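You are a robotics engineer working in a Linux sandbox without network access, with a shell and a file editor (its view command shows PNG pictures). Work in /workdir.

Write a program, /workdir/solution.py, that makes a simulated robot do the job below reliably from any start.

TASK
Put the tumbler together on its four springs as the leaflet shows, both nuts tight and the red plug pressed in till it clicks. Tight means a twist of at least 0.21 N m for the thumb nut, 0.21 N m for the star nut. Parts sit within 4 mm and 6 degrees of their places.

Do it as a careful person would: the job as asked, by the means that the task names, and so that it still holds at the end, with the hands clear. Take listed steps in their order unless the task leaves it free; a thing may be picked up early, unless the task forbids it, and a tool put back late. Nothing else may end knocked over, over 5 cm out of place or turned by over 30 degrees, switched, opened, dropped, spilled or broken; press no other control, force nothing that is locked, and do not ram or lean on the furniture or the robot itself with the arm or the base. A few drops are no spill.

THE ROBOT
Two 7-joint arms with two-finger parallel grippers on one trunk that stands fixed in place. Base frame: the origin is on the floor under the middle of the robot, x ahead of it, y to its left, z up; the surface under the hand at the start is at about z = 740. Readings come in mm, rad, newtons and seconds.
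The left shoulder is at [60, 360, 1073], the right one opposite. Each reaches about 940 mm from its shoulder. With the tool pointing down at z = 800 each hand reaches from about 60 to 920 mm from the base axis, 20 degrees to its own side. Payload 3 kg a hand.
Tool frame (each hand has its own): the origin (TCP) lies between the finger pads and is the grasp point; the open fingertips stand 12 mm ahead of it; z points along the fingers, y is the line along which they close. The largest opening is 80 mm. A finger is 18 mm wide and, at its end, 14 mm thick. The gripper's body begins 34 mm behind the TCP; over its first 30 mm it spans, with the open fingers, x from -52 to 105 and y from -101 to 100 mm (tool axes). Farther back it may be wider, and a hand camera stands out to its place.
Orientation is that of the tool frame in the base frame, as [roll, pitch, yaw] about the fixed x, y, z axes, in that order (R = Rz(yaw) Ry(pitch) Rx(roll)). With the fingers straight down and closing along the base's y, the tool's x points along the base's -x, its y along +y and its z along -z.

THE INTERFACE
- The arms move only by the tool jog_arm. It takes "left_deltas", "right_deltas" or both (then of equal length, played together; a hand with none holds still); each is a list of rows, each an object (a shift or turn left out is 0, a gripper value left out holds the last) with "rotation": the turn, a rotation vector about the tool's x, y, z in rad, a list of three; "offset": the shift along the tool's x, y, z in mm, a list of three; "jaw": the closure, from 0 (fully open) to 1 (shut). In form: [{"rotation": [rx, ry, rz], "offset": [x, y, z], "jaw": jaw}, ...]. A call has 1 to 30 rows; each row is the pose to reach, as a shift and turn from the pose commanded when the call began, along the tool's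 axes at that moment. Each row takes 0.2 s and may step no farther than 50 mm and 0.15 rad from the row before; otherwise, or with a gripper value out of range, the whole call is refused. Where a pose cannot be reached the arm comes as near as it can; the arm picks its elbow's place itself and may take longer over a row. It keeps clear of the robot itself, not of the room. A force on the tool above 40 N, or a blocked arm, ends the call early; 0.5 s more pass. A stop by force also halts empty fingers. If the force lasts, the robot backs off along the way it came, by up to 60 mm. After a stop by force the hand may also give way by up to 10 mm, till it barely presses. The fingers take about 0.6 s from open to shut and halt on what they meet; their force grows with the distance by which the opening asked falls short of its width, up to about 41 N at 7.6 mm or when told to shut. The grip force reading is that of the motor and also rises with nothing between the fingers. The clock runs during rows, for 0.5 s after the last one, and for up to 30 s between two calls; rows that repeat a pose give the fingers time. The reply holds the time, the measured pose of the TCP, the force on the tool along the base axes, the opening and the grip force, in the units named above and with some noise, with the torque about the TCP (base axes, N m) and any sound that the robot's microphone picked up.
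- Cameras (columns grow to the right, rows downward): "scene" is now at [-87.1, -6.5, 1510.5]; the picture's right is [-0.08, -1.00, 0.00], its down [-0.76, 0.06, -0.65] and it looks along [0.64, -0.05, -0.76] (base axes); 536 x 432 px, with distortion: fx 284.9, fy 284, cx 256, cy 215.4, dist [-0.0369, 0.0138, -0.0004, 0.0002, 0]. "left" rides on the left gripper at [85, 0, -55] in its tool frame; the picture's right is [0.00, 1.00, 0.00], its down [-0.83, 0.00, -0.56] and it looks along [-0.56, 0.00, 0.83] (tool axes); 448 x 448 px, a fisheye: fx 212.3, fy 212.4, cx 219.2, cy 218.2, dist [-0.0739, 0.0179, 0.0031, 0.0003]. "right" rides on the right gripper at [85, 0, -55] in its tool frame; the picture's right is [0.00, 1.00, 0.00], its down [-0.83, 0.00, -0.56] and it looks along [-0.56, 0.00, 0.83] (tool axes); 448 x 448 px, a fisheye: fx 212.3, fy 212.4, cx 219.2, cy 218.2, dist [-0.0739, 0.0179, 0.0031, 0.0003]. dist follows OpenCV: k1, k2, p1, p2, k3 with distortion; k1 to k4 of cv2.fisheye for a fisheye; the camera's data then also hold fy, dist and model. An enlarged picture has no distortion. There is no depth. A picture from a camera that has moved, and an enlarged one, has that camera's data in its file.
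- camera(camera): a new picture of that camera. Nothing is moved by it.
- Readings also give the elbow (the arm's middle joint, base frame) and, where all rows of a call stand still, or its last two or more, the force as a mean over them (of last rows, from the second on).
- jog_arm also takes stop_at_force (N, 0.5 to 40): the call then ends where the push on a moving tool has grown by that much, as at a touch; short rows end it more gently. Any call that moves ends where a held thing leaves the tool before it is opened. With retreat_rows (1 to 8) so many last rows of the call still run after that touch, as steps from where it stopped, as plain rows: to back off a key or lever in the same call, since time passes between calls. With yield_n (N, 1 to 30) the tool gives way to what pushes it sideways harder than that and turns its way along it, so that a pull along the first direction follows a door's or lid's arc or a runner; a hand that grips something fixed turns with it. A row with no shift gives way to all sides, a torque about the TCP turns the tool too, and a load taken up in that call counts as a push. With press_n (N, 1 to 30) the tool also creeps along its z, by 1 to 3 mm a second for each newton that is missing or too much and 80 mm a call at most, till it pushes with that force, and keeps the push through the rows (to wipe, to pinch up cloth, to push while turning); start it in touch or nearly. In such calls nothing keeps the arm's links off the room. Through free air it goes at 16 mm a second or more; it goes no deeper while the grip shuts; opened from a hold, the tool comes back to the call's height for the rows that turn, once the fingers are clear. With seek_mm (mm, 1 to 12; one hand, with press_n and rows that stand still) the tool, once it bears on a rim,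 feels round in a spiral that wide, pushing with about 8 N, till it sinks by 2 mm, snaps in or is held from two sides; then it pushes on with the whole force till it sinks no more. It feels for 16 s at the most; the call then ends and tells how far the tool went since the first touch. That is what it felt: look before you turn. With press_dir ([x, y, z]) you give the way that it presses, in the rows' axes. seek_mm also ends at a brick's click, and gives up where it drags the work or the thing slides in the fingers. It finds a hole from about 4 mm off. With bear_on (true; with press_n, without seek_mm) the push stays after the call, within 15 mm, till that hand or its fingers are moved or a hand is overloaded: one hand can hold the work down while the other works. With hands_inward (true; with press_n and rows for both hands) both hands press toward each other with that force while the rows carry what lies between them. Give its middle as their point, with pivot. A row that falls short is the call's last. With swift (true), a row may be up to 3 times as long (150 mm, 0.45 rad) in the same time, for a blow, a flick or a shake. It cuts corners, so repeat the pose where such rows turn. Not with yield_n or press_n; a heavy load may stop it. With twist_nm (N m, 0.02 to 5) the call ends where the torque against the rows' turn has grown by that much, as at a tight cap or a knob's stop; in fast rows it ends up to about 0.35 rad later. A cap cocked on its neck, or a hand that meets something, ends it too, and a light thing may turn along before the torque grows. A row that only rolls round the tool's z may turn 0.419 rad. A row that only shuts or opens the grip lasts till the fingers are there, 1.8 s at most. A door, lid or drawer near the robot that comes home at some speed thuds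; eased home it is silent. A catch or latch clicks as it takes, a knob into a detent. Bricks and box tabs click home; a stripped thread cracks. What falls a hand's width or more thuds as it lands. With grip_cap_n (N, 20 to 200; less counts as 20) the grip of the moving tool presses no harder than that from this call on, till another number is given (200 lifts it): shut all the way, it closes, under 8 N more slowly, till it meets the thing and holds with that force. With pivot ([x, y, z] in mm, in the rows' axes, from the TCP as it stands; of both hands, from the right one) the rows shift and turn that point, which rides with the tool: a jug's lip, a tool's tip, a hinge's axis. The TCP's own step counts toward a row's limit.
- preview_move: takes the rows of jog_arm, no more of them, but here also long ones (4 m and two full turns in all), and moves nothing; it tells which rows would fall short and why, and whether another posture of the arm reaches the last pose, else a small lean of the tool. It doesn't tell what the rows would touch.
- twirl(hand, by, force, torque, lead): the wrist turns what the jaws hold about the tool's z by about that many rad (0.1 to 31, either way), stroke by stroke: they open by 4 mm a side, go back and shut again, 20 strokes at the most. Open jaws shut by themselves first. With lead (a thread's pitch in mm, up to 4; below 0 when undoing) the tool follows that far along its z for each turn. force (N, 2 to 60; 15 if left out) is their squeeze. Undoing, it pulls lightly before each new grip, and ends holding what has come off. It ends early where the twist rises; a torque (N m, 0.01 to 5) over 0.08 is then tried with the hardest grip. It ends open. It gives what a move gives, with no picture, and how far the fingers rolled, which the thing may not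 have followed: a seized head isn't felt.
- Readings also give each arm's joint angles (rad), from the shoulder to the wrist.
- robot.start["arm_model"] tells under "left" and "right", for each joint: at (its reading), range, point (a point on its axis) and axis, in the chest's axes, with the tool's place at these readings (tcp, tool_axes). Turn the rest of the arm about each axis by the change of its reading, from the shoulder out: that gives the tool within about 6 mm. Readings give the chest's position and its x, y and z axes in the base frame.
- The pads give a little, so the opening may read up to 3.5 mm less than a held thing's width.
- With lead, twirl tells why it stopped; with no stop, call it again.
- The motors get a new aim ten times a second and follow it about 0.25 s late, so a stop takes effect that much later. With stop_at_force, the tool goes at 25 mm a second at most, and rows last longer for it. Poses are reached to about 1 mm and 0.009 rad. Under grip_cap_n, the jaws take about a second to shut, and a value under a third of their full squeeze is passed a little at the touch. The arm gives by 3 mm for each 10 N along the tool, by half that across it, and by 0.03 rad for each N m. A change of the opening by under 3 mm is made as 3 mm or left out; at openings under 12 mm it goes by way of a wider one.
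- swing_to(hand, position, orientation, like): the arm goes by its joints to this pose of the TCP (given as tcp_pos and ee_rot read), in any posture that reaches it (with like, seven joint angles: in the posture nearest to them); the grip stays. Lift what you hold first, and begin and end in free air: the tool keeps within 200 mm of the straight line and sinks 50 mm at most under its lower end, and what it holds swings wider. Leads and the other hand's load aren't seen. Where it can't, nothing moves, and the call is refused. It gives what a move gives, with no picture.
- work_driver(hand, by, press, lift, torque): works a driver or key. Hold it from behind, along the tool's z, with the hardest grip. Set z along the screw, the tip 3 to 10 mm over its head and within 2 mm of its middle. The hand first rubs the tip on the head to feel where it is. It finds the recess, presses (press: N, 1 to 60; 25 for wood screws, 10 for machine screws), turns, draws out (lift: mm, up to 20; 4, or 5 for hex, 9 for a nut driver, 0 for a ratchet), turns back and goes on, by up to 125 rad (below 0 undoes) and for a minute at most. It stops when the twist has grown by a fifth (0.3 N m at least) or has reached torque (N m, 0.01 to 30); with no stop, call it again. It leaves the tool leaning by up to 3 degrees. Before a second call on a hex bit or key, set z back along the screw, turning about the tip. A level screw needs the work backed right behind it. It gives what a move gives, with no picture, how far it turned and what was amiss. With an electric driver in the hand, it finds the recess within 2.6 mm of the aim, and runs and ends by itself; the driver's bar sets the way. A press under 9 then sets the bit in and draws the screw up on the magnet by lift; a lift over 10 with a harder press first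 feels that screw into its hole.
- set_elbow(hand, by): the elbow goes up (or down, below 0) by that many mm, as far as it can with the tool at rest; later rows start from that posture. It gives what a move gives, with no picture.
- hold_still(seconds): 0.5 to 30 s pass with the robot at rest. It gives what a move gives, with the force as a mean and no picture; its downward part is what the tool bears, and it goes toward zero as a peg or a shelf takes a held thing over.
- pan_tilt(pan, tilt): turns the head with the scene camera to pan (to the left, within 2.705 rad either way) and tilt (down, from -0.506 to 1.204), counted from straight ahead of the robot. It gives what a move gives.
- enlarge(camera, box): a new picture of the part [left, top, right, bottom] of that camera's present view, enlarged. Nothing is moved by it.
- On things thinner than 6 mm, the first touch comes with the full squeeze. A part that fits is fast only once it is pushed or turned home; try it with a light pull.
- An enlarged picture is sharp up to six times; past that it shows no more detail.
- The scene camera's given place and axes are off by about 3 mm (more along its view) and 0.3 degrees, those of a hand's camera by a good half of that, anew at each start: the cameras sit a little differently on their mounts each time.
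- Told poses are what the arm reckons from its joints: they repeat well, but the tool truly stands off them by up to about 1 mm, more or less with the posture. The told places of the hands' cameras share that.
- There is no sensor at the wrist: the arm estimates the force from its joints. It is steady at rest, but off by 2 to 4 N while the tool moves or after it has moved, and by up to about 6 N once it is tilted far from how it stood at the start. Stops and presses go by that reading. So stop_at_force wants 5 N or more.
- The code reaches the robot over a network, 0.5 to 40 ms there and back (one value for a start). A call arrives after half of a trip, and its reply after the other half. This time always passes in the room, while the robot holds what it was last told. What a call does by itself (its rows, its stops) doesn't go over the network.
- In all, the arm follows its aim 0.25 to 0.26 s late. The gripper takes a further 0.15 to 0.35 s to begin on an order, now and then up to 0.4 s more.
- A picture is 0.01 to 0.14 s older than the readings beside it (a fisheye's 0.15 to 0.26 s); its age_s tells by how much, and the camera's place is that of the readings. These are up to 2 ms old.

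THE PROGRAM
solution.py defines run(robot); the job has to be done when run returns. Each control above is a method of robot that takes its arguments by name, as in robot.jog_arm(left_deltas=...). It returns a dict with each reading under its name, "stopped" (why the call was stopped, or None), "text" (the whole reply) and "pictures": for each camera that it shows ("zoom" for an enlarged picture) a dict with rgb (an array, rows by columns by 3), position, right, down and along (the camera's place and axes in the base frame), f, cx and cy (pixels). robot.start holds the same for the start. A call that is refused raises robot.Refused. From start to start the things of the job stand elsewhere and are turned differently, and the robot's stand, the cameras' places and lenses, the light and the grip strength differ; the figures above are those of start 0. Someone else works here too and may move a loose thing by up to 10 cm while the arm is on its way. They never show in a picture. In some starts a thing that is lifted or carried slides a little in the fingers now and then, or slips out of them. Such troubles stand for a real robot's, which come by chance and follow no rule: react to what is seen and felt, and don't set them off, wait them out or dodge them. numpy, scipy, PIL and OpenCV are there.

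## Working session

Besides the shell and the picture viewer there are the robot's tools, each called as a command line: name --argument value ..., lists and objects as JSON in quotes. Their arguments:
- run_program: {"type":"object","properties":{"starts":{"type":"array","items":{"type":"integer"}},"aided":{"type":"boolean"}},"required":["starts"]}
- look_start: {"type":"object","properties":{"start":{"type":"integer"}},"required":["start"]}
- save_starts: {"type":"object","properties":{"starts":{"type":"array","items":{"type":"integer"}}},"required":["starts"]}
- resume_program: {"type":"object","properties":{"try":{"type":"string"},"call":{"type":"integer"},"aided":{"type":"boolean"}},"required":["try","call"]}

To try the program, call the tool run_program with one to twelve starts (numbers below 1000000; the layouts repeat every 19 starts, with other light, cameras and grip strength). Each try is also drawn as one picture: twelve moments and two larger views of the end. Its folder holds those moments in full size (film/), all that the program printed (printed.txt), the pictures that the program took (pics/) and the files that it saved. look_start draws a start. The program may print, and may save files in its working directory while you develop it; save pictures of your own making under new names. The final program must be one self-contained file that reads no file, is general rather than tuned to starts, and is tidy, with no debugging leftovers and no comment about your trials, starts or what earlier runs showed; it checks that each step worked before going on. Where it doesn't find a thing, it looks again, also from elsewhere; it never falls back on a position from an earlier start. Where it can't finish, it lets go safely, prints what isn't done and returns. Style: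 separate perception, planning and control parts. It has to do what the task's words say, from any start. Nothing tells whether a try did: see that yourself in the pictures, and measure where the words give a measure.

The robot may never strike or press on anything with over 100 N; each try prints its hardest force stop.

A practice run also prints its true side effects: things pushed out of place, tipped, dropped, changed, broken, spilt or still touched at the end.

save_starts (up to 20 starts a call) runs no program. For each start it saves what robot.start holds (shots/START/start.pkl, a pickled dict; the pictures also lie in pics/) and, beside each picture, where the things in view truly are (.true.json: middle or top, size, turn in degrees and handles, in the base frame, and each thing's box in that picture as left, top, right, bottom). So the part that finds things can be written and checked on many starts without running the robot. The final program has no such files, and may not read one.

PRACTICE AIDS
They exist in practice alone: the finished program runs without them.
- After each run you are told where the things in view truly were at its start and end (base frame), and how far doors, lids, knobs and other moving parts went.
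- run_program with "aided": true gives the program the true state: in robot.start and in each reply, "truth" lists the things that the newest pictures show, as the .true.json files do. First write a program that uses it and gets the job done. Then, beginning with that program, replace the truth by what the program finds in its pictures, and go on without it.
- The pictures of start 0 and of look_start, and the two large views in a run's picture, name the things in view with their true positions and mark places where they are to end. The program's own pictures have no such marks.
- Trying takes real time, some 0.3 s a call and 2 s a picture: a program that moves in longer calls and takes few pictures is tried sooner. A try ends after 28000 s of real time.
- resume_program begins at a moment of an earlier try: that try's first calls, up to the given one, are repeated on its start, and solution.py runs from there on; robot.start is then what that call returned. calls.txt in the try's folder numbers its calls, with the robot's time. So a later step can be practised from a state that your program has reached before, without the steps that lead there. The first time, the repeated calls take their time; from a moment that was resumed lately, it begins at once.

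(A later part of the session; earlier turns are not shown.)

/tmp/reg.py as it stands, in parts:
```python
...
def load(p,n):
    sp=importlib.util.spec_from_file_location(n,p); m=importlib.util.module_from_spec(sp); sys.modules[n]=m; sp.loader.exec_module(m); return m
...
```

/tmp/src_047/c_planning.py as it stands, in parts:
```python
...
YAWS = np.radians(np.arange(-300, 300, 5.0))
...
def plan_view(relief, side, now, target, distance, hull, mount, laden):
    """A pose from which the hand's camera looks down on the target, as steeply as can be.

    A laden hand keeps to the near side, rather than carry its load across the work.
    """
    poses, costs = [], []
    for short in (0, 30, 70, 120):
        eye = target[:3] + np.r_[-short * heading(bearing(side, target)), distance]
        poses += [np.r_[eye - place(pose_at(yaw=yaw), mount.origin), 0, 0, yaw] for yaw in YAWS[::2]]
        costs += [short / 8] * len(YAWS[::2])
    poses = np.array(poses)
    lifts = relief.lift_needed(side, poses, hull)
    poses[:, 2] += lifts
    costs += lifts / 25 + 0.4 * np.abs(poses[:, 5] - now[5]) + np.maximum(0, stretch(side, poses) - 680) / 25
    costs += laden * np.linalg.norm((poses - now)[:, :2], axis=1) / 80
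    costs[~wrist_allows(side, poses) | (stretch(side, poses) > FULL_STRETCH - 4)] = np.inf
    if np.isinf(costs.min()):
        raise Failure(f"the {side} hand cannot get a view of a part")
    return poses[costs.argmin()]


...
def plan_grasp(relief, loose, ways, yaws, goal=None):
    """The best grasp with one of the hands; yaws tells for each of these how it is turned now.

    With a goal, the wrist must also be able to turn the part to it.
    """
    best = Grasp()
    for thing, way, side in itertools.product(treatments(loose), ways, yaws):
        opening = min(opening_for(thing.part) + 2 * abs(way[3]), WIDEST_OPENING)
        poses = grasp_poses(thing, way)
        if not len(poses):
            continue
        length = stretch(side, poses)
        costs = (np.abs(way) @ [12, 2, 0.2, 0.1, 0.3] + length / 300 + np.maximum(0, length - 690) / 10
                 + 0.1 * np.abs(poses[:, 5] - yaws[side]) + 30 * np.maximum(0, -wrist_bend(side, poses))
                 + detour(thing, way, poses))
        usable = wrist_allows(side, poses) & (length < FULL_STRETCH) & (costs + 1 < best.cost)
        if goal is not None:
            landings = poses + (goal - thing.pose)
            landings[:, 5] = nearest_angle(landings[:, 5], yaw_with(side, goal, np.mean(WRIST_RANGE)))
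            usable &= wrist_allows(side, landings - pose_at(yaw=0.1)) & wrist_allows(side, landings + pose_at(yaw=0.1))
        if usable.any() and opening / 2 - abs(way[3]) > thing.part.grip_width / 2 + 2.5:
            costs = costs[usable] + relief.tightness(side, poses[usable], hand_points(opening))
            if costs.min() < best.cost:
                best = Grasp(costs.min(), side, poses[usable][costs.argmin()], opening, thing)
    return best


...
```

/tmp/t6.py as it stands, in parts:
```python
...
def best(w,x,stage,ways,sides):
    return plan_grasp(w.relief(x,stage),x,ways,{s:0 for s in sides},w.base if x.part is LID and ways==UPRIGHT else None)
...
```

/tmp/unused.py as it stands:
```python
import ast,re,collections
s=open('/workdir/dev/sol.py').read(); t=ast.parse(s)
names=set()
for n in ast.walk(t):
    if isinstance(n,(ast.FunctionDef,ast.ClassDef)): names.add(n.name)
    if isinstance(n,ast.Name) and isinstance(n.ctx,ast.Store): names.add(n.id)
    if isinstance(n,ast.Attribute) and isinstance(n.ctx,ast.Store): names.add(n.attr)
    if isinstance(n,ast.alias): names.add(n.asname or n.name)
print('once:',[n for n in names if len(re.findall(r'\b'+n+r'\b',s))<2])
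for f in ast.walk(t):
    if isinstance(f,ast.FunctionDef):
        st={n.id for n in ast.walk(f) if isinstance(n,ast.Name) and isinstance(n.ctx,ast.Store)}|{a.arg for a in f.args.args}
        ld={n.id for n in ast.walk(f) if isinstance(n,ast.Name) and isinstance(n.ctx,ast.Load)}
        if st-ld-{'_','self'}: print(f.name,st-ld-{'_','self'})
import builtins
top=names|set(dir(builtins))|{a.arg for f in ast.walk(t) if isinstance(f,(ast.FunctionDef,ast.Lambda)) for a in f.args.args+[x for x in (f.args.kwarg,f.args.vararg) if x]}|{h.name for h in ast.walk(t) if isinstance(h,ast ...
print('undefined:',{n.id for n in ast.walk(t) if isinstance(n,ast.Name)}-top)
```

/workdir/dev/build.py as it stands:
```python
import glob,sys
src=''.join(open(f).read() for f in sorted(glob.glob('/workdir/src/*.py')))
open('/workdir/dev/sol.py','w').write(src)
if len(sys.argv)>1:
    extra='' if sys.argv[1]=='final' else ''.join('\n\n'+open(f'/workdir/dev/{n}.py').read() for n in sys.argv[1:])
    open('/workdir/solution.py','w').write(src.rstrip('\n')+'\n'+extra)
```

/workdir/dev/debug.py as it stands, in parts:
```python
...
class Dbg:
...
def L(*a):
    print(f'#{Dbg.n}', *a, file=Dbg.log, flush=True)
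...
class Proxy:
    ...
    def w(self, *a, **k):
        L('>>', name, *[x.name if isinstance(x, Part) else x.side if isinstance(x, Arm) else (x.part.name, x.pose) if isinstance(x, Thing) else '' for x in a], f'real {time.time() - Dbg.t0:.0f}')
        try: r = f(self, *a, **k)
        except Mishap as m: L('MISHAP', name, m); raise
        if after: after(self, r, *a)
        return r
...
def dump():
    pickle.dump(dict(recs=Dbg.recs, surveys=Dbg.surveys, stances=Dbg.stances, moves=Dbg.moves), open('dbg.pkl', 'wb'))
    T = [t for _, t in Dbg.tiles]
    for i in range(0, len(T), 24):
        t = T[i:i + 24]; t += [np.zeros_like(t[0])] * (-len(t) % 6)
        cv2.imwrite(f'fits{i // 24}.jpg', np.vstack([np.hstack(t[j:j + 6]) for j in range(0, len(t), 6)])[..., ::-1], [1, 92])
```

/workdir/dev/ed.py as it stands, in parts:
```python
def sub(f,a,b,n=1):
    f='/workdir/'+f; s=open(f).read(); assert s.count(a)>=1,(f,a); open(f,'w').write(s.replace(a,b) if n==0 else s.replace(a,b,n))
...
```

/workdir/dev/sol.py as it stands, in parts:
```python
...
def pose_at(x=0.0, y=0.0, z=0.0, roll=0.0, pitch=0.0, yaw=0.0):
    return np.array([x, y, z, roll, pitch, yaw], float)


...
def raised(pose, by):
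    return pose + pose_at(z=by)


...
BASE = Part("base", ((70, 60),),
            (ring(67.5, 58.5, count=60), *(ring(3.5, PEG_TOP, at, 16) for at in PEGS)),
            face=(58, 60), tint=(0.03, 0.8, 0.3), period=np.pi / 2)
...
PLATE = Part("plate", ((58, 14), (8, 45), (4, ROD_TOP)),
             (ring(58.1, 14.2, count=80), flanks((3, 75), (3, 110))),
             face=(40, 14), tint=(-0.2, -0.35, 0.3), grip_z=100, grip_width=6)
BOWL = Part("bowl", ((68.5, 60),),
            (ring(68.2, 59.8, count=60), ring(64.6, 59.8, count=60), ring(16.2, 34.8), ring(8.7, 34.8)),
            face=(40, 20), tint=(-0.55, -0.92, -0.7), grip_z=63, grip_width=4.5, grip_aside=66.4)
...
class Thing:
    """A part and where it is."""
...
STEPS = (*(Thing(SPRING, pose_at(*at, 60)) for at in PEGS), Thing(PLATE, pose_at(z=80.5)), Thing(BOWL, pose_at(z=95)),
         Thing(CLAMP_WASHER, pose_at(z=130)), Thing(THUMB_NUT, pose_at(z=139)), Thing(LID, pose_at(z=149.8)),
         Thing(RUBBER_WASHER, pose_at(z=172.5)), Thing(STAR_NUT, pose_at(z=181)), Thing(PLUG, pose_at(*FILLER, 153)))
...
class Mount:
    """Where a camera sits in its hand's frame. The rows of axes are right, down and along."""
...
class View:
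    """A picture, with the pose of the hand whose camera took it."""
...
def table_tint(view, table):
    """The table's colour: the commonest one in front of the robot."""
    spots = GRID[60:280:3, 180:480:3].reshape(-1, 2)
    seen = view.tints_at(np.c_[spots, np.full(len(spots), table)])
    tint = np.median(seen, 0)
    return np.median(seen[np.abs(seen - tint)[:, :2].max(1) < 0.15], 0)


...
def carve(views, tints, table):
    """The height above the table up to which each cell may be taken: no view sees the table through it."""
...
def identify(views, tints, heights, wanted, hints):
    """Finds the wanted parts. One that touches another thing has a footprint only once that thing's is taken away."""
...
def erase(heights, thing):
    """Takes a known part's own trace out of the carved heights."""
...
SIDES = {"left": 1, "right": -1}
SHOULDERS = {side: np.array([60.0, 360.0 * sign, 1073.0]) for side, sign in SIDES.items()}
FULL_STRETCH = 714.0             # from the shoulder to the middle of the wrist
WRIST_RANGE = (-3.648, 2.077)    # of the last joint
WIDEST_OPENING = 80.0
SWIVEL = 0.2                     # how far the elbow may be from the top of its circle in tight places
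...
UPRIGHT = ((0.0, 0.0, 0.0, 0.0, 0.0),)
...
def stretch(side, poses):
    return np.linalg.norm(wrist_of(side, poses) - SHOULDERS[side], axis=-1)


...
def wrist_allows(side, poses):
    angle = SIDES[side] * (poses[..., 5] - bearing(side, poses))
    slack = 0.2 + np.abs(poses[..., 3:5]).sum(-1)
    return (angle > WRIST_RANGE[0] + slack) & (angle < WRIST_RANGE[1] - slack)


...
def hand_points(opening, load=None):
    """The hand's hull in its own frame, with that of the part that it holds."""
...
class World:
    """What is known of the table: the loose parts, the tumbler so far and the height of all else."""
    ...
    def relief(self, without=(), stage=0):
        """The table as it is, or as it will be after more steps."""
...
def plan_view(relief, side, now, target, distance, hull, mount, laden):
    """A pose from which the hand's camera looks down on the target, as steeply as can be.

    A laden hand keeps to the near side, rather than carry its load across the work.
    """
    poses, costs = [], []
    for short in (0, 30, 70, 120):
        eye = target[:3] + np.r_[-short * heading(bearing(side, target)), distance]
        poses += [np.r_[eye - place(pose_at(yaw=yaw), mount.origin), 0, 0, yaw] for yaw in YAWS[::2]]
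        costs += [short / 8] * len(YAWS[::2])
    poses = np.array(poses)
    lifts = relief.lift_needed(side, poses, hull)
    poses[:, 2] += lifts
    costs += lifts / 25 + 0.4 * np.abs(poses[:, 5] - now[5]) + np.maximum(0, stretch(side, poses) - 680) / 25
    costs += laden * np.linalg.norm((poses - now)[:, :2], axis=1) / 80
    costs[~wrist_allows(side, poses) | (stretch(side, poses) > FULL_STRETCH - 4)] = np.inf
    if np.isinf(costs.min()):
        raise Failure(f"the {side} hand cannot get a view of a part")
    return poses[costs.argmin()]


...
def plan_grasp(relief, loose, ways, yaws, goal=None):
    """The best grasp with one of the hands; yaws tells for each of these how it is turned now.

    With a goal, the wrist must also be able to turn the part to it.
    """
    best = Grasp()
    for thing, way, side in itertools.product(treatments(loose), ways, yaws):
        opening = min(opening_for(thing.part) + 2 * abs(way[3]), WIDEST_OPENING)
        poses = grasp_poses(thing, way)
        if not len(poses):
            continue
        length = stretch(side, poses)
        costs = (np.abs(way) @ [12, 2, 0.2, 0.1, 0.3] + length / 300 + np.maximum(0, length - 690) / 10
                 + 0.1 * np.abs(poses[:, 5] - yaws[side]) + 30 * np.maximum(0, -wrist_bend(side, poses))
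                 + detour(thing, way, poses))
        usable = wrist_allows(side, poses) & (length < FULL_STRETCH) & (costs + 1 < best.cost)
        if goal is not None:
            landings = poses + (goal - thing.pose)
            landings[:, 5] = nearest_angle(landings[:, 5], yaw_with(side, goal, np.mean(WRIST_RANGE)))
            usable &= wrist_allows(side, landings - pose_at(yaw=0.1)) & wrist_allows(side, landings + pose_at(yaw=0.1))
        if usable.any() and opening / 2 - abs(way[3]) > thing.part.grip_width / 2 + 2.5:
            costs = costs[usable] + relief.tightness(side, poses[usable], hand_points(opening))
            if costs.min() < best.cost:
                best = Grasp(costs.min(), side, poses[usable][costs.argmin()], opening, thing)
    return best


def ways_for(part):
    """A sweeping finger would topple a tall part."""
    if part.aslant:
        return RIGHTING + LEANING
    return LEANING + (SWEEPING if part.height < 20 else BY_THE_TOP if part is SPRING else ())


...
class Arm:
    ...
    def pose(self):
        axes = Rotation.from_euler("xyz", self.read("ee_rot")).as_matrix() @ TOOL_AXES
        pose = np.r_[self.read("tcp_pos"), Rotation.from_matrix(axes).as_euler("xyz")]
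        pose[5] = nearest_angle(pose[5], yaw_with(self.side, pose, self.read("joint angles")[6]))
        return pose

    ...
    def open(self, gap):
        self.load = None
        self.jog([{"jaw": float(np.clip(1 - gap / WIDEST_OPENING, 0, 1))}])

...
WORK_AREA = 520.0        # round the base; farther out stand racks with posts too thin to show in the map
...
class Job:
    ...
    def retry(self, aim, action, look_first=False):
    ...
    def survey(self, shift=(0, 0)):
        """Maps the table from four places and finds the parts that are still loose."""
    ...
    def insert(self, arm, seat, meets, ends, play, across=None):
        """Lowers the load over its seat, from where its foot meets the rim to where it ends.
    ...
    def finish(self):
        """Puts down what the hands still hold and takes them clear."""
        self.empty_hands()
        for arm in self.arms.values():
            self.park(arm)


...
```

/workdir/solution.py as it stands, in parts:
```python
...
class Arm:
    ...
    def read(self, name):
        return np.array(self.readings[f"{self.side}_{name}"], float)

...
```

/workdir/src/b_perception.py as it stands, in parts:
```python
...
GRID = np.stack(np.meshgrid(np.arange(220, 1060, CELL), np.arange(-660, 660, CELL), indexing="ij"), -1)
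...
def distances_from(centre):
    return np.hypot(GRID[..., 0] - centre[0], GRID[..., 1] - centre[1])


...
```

```bash
cd /workdir && python - <<'E'
import sys; sys.path.insert(0,'dev')
from ed import *
sub('src/c_planning.py','''FULL_STRETCH = 714.0             # from the shoulder to the middle of the wrist
''','''FULL_STRETCH = 714.0             # from the shoulder to the middle of the wrist
FULL_FOLD = 235.0
''',1)
sub('src/c_planning.py','''    costs[~wrist_allows(side, poses) | (stretch(side, poses) > FULL_STRETCH - 4)] = np.inf
''','''    costs[~wrist_allows(side, poses) | (length > FULL_STRETCH - 4) | (length < FULL_FOLD)] = np.inf
''',1)
sub('src/c_planning.py','''    costs += lifts / 25 + 0.4 * np.abs(poses[:, 5] - now[5]) + np.maximum(0, stretch(side, poses) - 680) / 25
''','''    length = stretch(side, poses)
    costs += lifts / 25 + 0.4 * np.abs(poses[:, 5] - now[5]) + np.maximum(0, length - 680) / 25
''',1)
sub('src/c_planning.py','''        usable = wrist_allows(side, poses) & (length < FULL_STRETCH) & (costs + 1 < best.cost)
''','''        usable = wrist_allows(side, poses) & (FULL_FOLD < length) & (length < FULL_STRETCH) & (costs + 1 < best.cost)
''',1)
E
python dev/build.py; sed -n 320,330p runs/047_start132/calls.txt | cut -c1-150; cat > /tmp/g132.py <<'E'
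import sys,pickle,numpy as np
sys.path.insert(0,'/workdir/dev')
from sol import *
np.set_printoptions(precision=2,suppress=True)
S=pickle.load(open('/workdir/runs/047_start132/dbg.pkl','rb'))['surveys']
s=S[2]; V=[View(p,h,Mount(o,a)) for p,h,o,a in s['views']]; T=[table_tint(v,s['table']) for v in V]
H=carve(V,T,s['table']); w=World(s['table']); w.base=s['base']; w.done=5; w.hints.fixtures=S[1]['clutter']>0
wanted=[(PLATE,w.table+80.5)]+[(st.part,w.table) for st in STEPS[5:]]
F=identify(V,T,H,wanted,w.hints); print([(t.part.name,t.pose[:2]) for t in F if t])
w.loose=[t for t in F[1:] if t]
for t in [Thing(BASE,w.base),*w.loose]: erase(H,t)
w.clutter=H; b=w.loose[0]
for side in SIDES:
    for ways in (UPRIGHT,ways_for(BOWL)):
        g=plan_grasp(w.relief((b,)),b,ways,{side:0.0}); print(side,len(ways),g.cost,g.pose,g.pose is not None and stretch(side,g.pose))
    try:
        p=plan_view(w.relief(),side,pose_at(560,300,1100),raised(b.pose,60),170,hand_points(80),V[0].mount,False); print('view',p,stretch(side,p))
    except Failure as e: print(e)
m=cv2.applyColorMap((np.clip(H,0,270)/270*255).astype(np.uint8),cv2.COLORMAP_VIRIDIS); m[H==0]=255; cv2.imwrite('/tmp/v.png',m[::-1,::-1])
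print(repr(S[1]['views'][0][2]),repr(S[1]['views'][2][2]))
E
python /tmp/g132.py
```

```text
320 532.0 s jog_arm
321 533.1 s jog_arm
322 534.0 s jog_arm
323 535.1 s jog_arm
324 535.9 s jog_arm
325 537.7 s jog_arm
326 538.6 s jog_arm
327 539.9 s jog_arm
328 540.6 s jog_arm
329 541.3 s jog_arm
330 545.6 s jog_arm
[('plate', array([589.52,  44.93])), ('bowl', array([280.35, 374.41])), ('clamp washer', array([368.82, -12.58])), ('thumb nut', array([459.79,  -4.  ])), ('lid', array([ 518.75, -147.16])), ('rubber washer', array([ 639.29, -140.29])), ('star nut', array([ 753.42, -200.6 ])), ('plug', array([414.54, 119.33]))]
left 1 inf None False
left 90 2.635929369007612 [286.14 308.26 803.4    0.     0.42   0.09] 236.83340453710858
the left hand cannot get a view of a part
right 1 3.0619607767793915 [280.35 308.01 803.4    0.     0.     0.  ] 618.5882330338175
right 90 3.0619607767793915 [280.35 308.01 803.4    0.     0.     0.  ] 618.5882330338175
view [360.25 344.1  915.19   0.     0.    -0.35] 679.2242098412527
array([-85.45,   1.16,  55.21]) array([-84.16,   0.46,  54.86])
```

```bash
cd /workdir && python - <<'E'
import sys; sys.path.insert(0,'dev')
from ed import *
sub('src/c_planning.py','''    for short in (0, 30, 70, 120):
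''','''    for short in (0, 30, 70, 120, -70):
''',1)
sub('src/c_planning.py','''        costs += [short / 8] * len(YAWS[::2])
''','''        costs += [abs(short) / 8] * len(YAWS[::2])
''',1)
sub('src/c_planning.py','''        costs = (np.abs(way) @ [12, 2, 0.2, 0.1, 0.3] + length / 300 + np.maximum(0, length - 690) / 10
''','''        costs = (np.abs(way) @ [12, 2, 0.2, 0.1, 0.3] + length / 300 + np.abs(length - length.clip(260, 690)) / 10
''',1)
E
python dev/build.py; python /tmp/g132.py | sed -n 2,7p; python - <<'E'
import pickle,numpy as np
S=pickle.load(open('/workdir/runs/047_start132/dbg.pkl','rb'))['surveys']
s=S[1]
fix=np.packbits(s['clutter']>0).tobytes()
import base64,zlib
open('/workdir/dev/p7.py','w').write(f'''
import base64, zlib
def run(robot):
    Dbg.log = open('log.txt', 'w'); Dbg.t0 = time.time()
    robot = Proxy(robot); robot.start = dict(robot.start)
    robot.start = dict(robot.hold_still(seconds=0.5), pictures={{s: robot.camera(camera=s)['pictures'][s] for s in SIDES}})
    job = Job(robot); w = job.world
    job.arms['left'].mount = Mount(np.array({s['views'][0][2].tolist()}), np.array({s['views'][0][3].tolist()}))
    job.arms['right'].mount = Mount(np.array({s['views'][2][2].tolist()}), np.array({s['views'][2][3].tolist()}))
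    w.table = {float(s['table'])}; w.base = np.array({S[2]['base'].tolist()}); w.done = 5
    w.hints.fixtures = np.unpackbits(np.frombuffer(zlib.decompress(base64.b64decode({base64.b64encode(zlib.compress(fix))!r})), np.uint8)).reshape(GRID.shape[:2]).astype(bool)
    w.clutter = np.where(w.hints.fixtures, 200, 0).astype(np.float32); w.hints.barred = distances_from(w.base) > WORK_AREA
    try:
        job.retry('fit the bowl', job.fit_next, look_first=True)
        for shift in ((-100, 160), (-100, -160)):
            job.survey(shift)
        job.finish()
    except Exception: print(traceback.format_exc()[-500:]); L(traceback.format_exc())
    print(f'calls {{Dbg.n}} real {{time.time() - Dbg.t0:.0f}} done {{w.done}}')
    dump()
''')
E
python dev/build.py debug p7
```

```text
left 1 inf None False
left 90 2.9955939270271528 [280.35 308.01 803.4    0.     0.56   0.  ] 263.5749617252346
view [435.65 377.82 915.19   0.     0.     0.  ] 292.23922962194894
right 1 3.0619607767793915 [280.35 308.01 803.4    0.     0.     0.  ] 618.5882330338175
right 90 3.0619607767793915 [280.35 308.01 803.4    0.     0.     0.  ] 618.5882330338175
view [360.25 344.1  915.19   0.     0.    -0.35] 679.2242098412527
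```

resume_program --try "047_start132" --call 327 --aided true

```text
start 132: the program ran to its end; ended at 770 s after 134 calls; force stops 0; side effects: none; picture: runs/048_start132/film.png
truly, at the start (base frame, mm): tumbler base middle [591.0, 45.0, 776.0], turned 158.0 degrees; coil spring middle [685.0, -88.0, 755.0], turned 49.0 degrees; coil spring middle [727.0, -97.0, 755.0], turned 91.0 degrees; coil spring middle [748.0, -15.0, 755.0], turned 138.0 degrees; coil spring middle [565.0, 221.0, 755.0], turned 162.0 degrees; shaker plate middle [680.0, 254.0, 796.0], turned -79.0 degrees; tumbler bowl middle [457.0, 270.0, 770.0], turned 3.0 degrees; clamp washer middle [369.0, -12.0, 744.0], turned -166.0 degrees; tumbler lid middle [519.0, -147.0, 751.0], turned -2.0 degrees; rubber washer middle [639.0, -141.0, 744.0], turned -9.0 degrees; thumb nut middle [461.0, -3.0, 747.0], turned 19.0 degrees; star nut middle [753.0, -202.0, 749.0], turned 13.0 degrees; filler plug middle [415.0, 120.0, 749.0], turned 53.0 degrees; cloth middle [596.0, -367.0, 756.0], its own corners [[549.0, -460.0, 752.0], [600.0, -449.0, 755.0], [592.0, -260.0, 741.0], [530.0, -353.0, 741.0]], 28% lying open; black fan pendant middle [541.0, 425.0, 770.0], turned -90.0 degrees; gold fan pendant middle [577.0, 425.0, 770.0], turned -90.0 degrees
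truly, at the end (base frame, mm): tumbler base middle [591.0, 45.0, 776.0], turned 158.0 degrees; shaker plate middle [591.0, 43.0, 877.0], turned 68.0 degrees; tumbler bowl middle [591.0, 43.0, 865.0], turned 101.0 degrees; clamp washer middle [369.0, -12.0, 744.0], turned -166.0 degrees; tumbler lid middle [519.0, -147.0, 751.0], turned -2.0 degrees; rubber washer middle [639.0, -141.0, 744.0], turned -9.0 degrees; thumb nut middle [461.0, -3.0, 747.0], turned 19.0 degrees; star nut middle [753.0, -202.0, 749.0], turned 13.0 degrees; filler plug middle [415.0, 120.0, 749.0], turned 53.0 degrees; rack foot middle [605.0, 630.0, 859.0], turned -90.0 degrees; gold fan pendant middle [577.0, 425.0, 770.0], turned -90.0 degrees; black fan pendant middle [541.0, 425.0, 770.0], turned -90.0 degrees; copper fan pendant middle [613.0, 425.0, 770.0], turned -90.0 degrees; hook bar middle [497.0, 630.0, 748.0], turned -90.0 degrees; copper fan pendant middle [505.0, 425.0, 770.0], turned -90.0 degrees; black fan pendant middle [649.0, 425.0, 770.0], turned -90.0 degrees
calls 134 real 266 done 6
```

```bash
cd /workdir; cat runs/048_start132/printed.txt; grep -v "^#[0-9]*   \. " runs/048_start132/log.txt | cut -c1-210 | head -60; grep -c SHORT runs/048_start132/log.txt
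```

```text
calls 134 real 266 done 6
#3 >> survey  real 3
#32 FIT PLATE refine_base<survey<retry [590.58  44.91 820.9    0.     0.     2.75] d [-0.21 -0.39  0.    0.    0.    0.  ] s=0.80 err [-0.42 -0.09 -0.1 ] yaw 158/68 tilt 0
#32 FIT PLATE refine_base<survey<retry [590.58  44.91 820.9    0.     0.     2.75] d [0. 0. 0. 0. 0. 0.] s=0.80 err [-0.42 -0.09 -0.1 ] yaw 158/68 tilt 0
#32 base [590.79  45.3  740.4    0.     0.     2.75] bowl(281,375) clamp(368,-12) thumb(460,-3) lid(519,-148) rubbe(640,-141) star (754,-201) plug(415,119)
#32 >> fit_next real 59
#36 FIT BOWL inspect<fetch<fit_next [281.25 376.08 740.4    0.     0.     0.  ] d [-0.08  1.05  0.    0.    0.    0.  ] s=0.42 err [-0.75  0.08  0.4 ] yaw 0/12 tilt 0
#36 FIT BOWL inspect<fetch<fit_next [281.38 375.85 740.4    0.     0.     0.  ] d [ 0.12 -0.23  0.    0.    0.    0.  ] s=0.55 err [-0.62 -0.15  0.4 ] yaw 0/12 tilt 0
#36 TINT bowl 0.85
#36 >> pick right ('bowl', array([281.38, 375.85, 740.4 ,   0.  ,   0.  ,   0.  ])) real 74
#42 FIT BOWL inspect<pick<fetch [281.25 376.41 740.4    0.     0.     0.  ] d [-0.12  0.56  0.    0.    0.    0.  ] s=0.61 err [-0.75  0.41  0.4 ] yaw 0/12 tilt 0
#42 FIT BOWL inspect<pick<fetch [281.25 376.37 740.4    0.     0.     0.  ] d [ 0.   -0.04  0.    0.    0.    0.  ] s=0.68 err [-0.75  0.37  0.4 ] yaw 0/12 tilt 0
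#42 TINT bowl 0.83
#47 FIT BOWL pick<fetch<fit_next [281.29 376.37 740.4    0.     0.     0.  ] d [0.04 0.   0.   0.   0.   0.  ] s=0.69 err [-0.71  0.37  0.4 ] yaw 0/12 tilt 0
#59 FIT ROD_EDGES aim_at<over_rod<fit_on_rod [590.4   45.38 820.9    0.     0.     2.75] d [-0.39  0.08  0.    0.    0.    0.  ] s=0.51 
#59 >> insert right    real 118
#73 FIT BOWL sits<fit_next<retry [590.53  43.09 835.4    0.     0.     2.75] d [ 0.12 -2.3   0.    0.    0.    0.  ] s=0.74 err [-0.47  0.09  0.4 ] yaw 158/101 tilt 0
#73 FIT BOWL sits<fit_next<retry [590.61  43.09 835.4    0.     0.     2.75] d [0.08 0.   0.   0.   0.   0.  ] s=0.66 err [-0.39  0.09  0.4 ] yaw 158/101 tilt 0
#73 STATE base:[591.0, 45.0, 776.0]/158/0 spring:[607.0, 5.0, 815.0]/-134/0 spring:[630.0, 60.0, 815.0]/79/0 spring:[575.0, 83.0, 815.0]/95/0 spring:[552.0, 28.0, 815.0]/-97/0 plate:[591.0, 43.0, 877.0]/68/0 bo
#73 >> survey  real 154
#105 FIT BOWL refine_base<survey<run [590.96  42.32 835.4    0.     0.     2.75] d [ 0.17 -2.98  0.    0.    0.    0.  ] s=0.75 err [-0.04 -0.68  0.4 ] yaw 158/101 tilt 0
#105 FIT BOWL refine_base<survey<run [590.96  42.4  835.4    0.     0.     2.75] d [0.   0.08 0.   0.   0.   0.  ] s=0.75 err [-0.04 -0.6   0.4 ] yaw 158/101 tilt 0
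#105 base [590.79  45.3  740.4    0.     0.     2.75] clamp(370,-12) thumb(460,-3) lid(519,-147) rubbe(639,-141) star (752,-198) plug(415,119)
#105 >> survey  real 211
#132 FIT BOWL refine_base<survey<run [590.92  42.49 835.4    0.     0.     2.75] d [ 0.12 -2.81  0.    0.    0.    0.  ] s=0.75 err [-0.08 -0.51  0.4 ] yaw 158/101 tilt 0
#132 FIT BOWL refine_base<survey<run [590.88  42.53 835.4    0.     0.     2.75] d [-0.04  0.04  0.    0.    0.    0.  ] s=0.75 err [-0.12 -0.47  0.4 ] yaw 158/101 tilt 0
#132 base [590.79  45.3  740.4    0.     0.     2.75] clamp(368,-12) thumb(460,-5) lid(520,-148) rubbe(639,-141) star (753,-201) plug(413,118)
0
```

View /workdir/runs/048_start132/film.png

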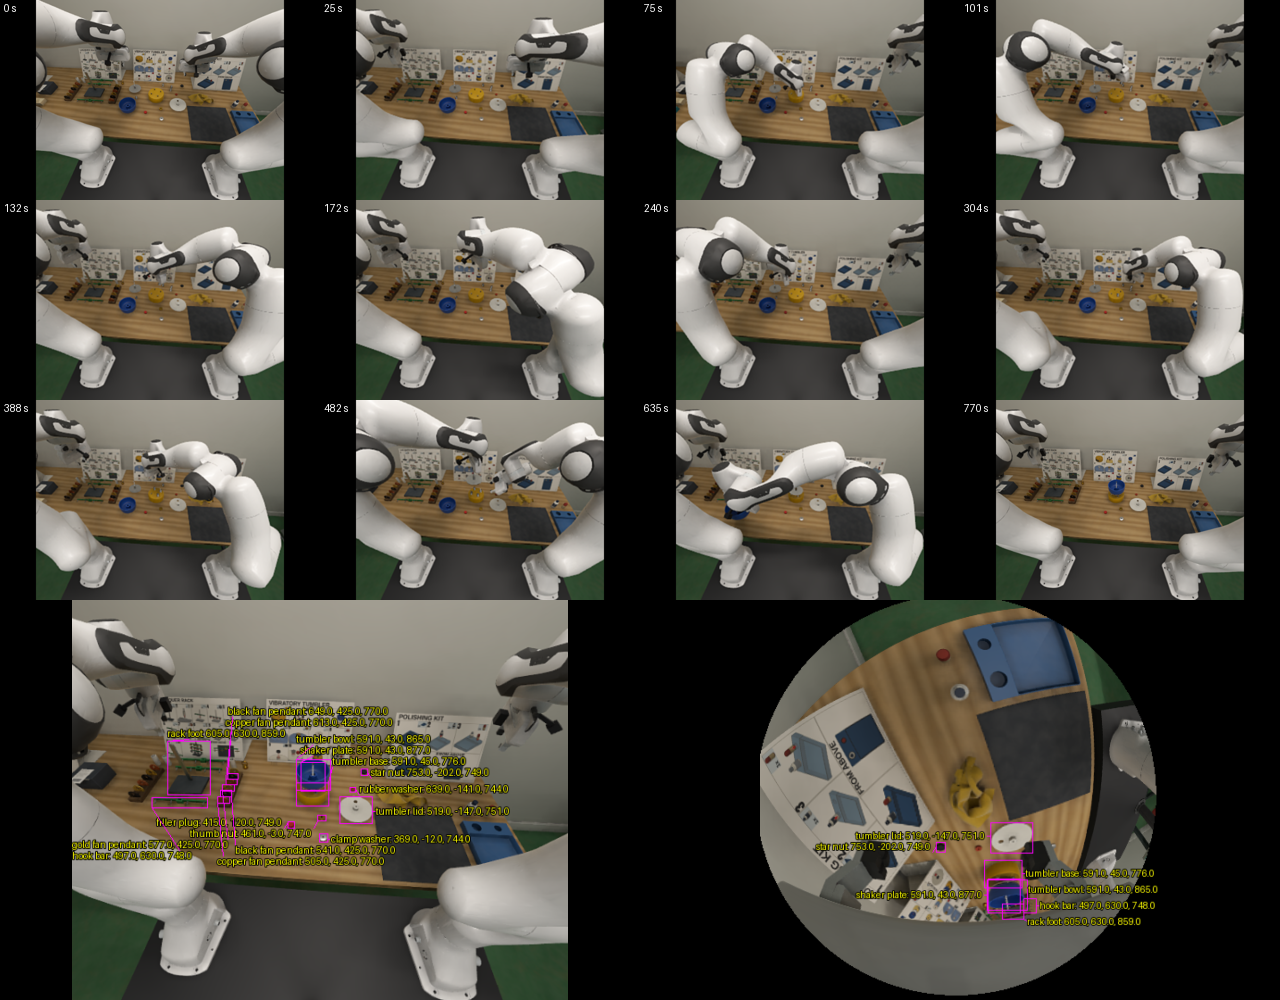

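```bash
cd /workdir && cp -r src /tmp/src_049 && python dev/build.py final && python /tmp/unused.py; awk 'length>120{print FILENAME": "FNR}' solution.py; wc -l solution.py; grep -n "open(\|pickle\|Dbg\|truth\|imwrite\|time\.\|start [0-9]" solution.py | grep -v "\.open(\|def open" ; python -c "
import ast,sys
ast.parse(open('solution.py').read()); import importlib.util as u
s=u.spec_from_file_location('s','solution.py'); m=u.module_from_spec(s); sys.modules['s']=m; s.loader.exec_module(m); print('ok')"
```

```text
once: []
undefined: set()
1761 solution.py
ok
```

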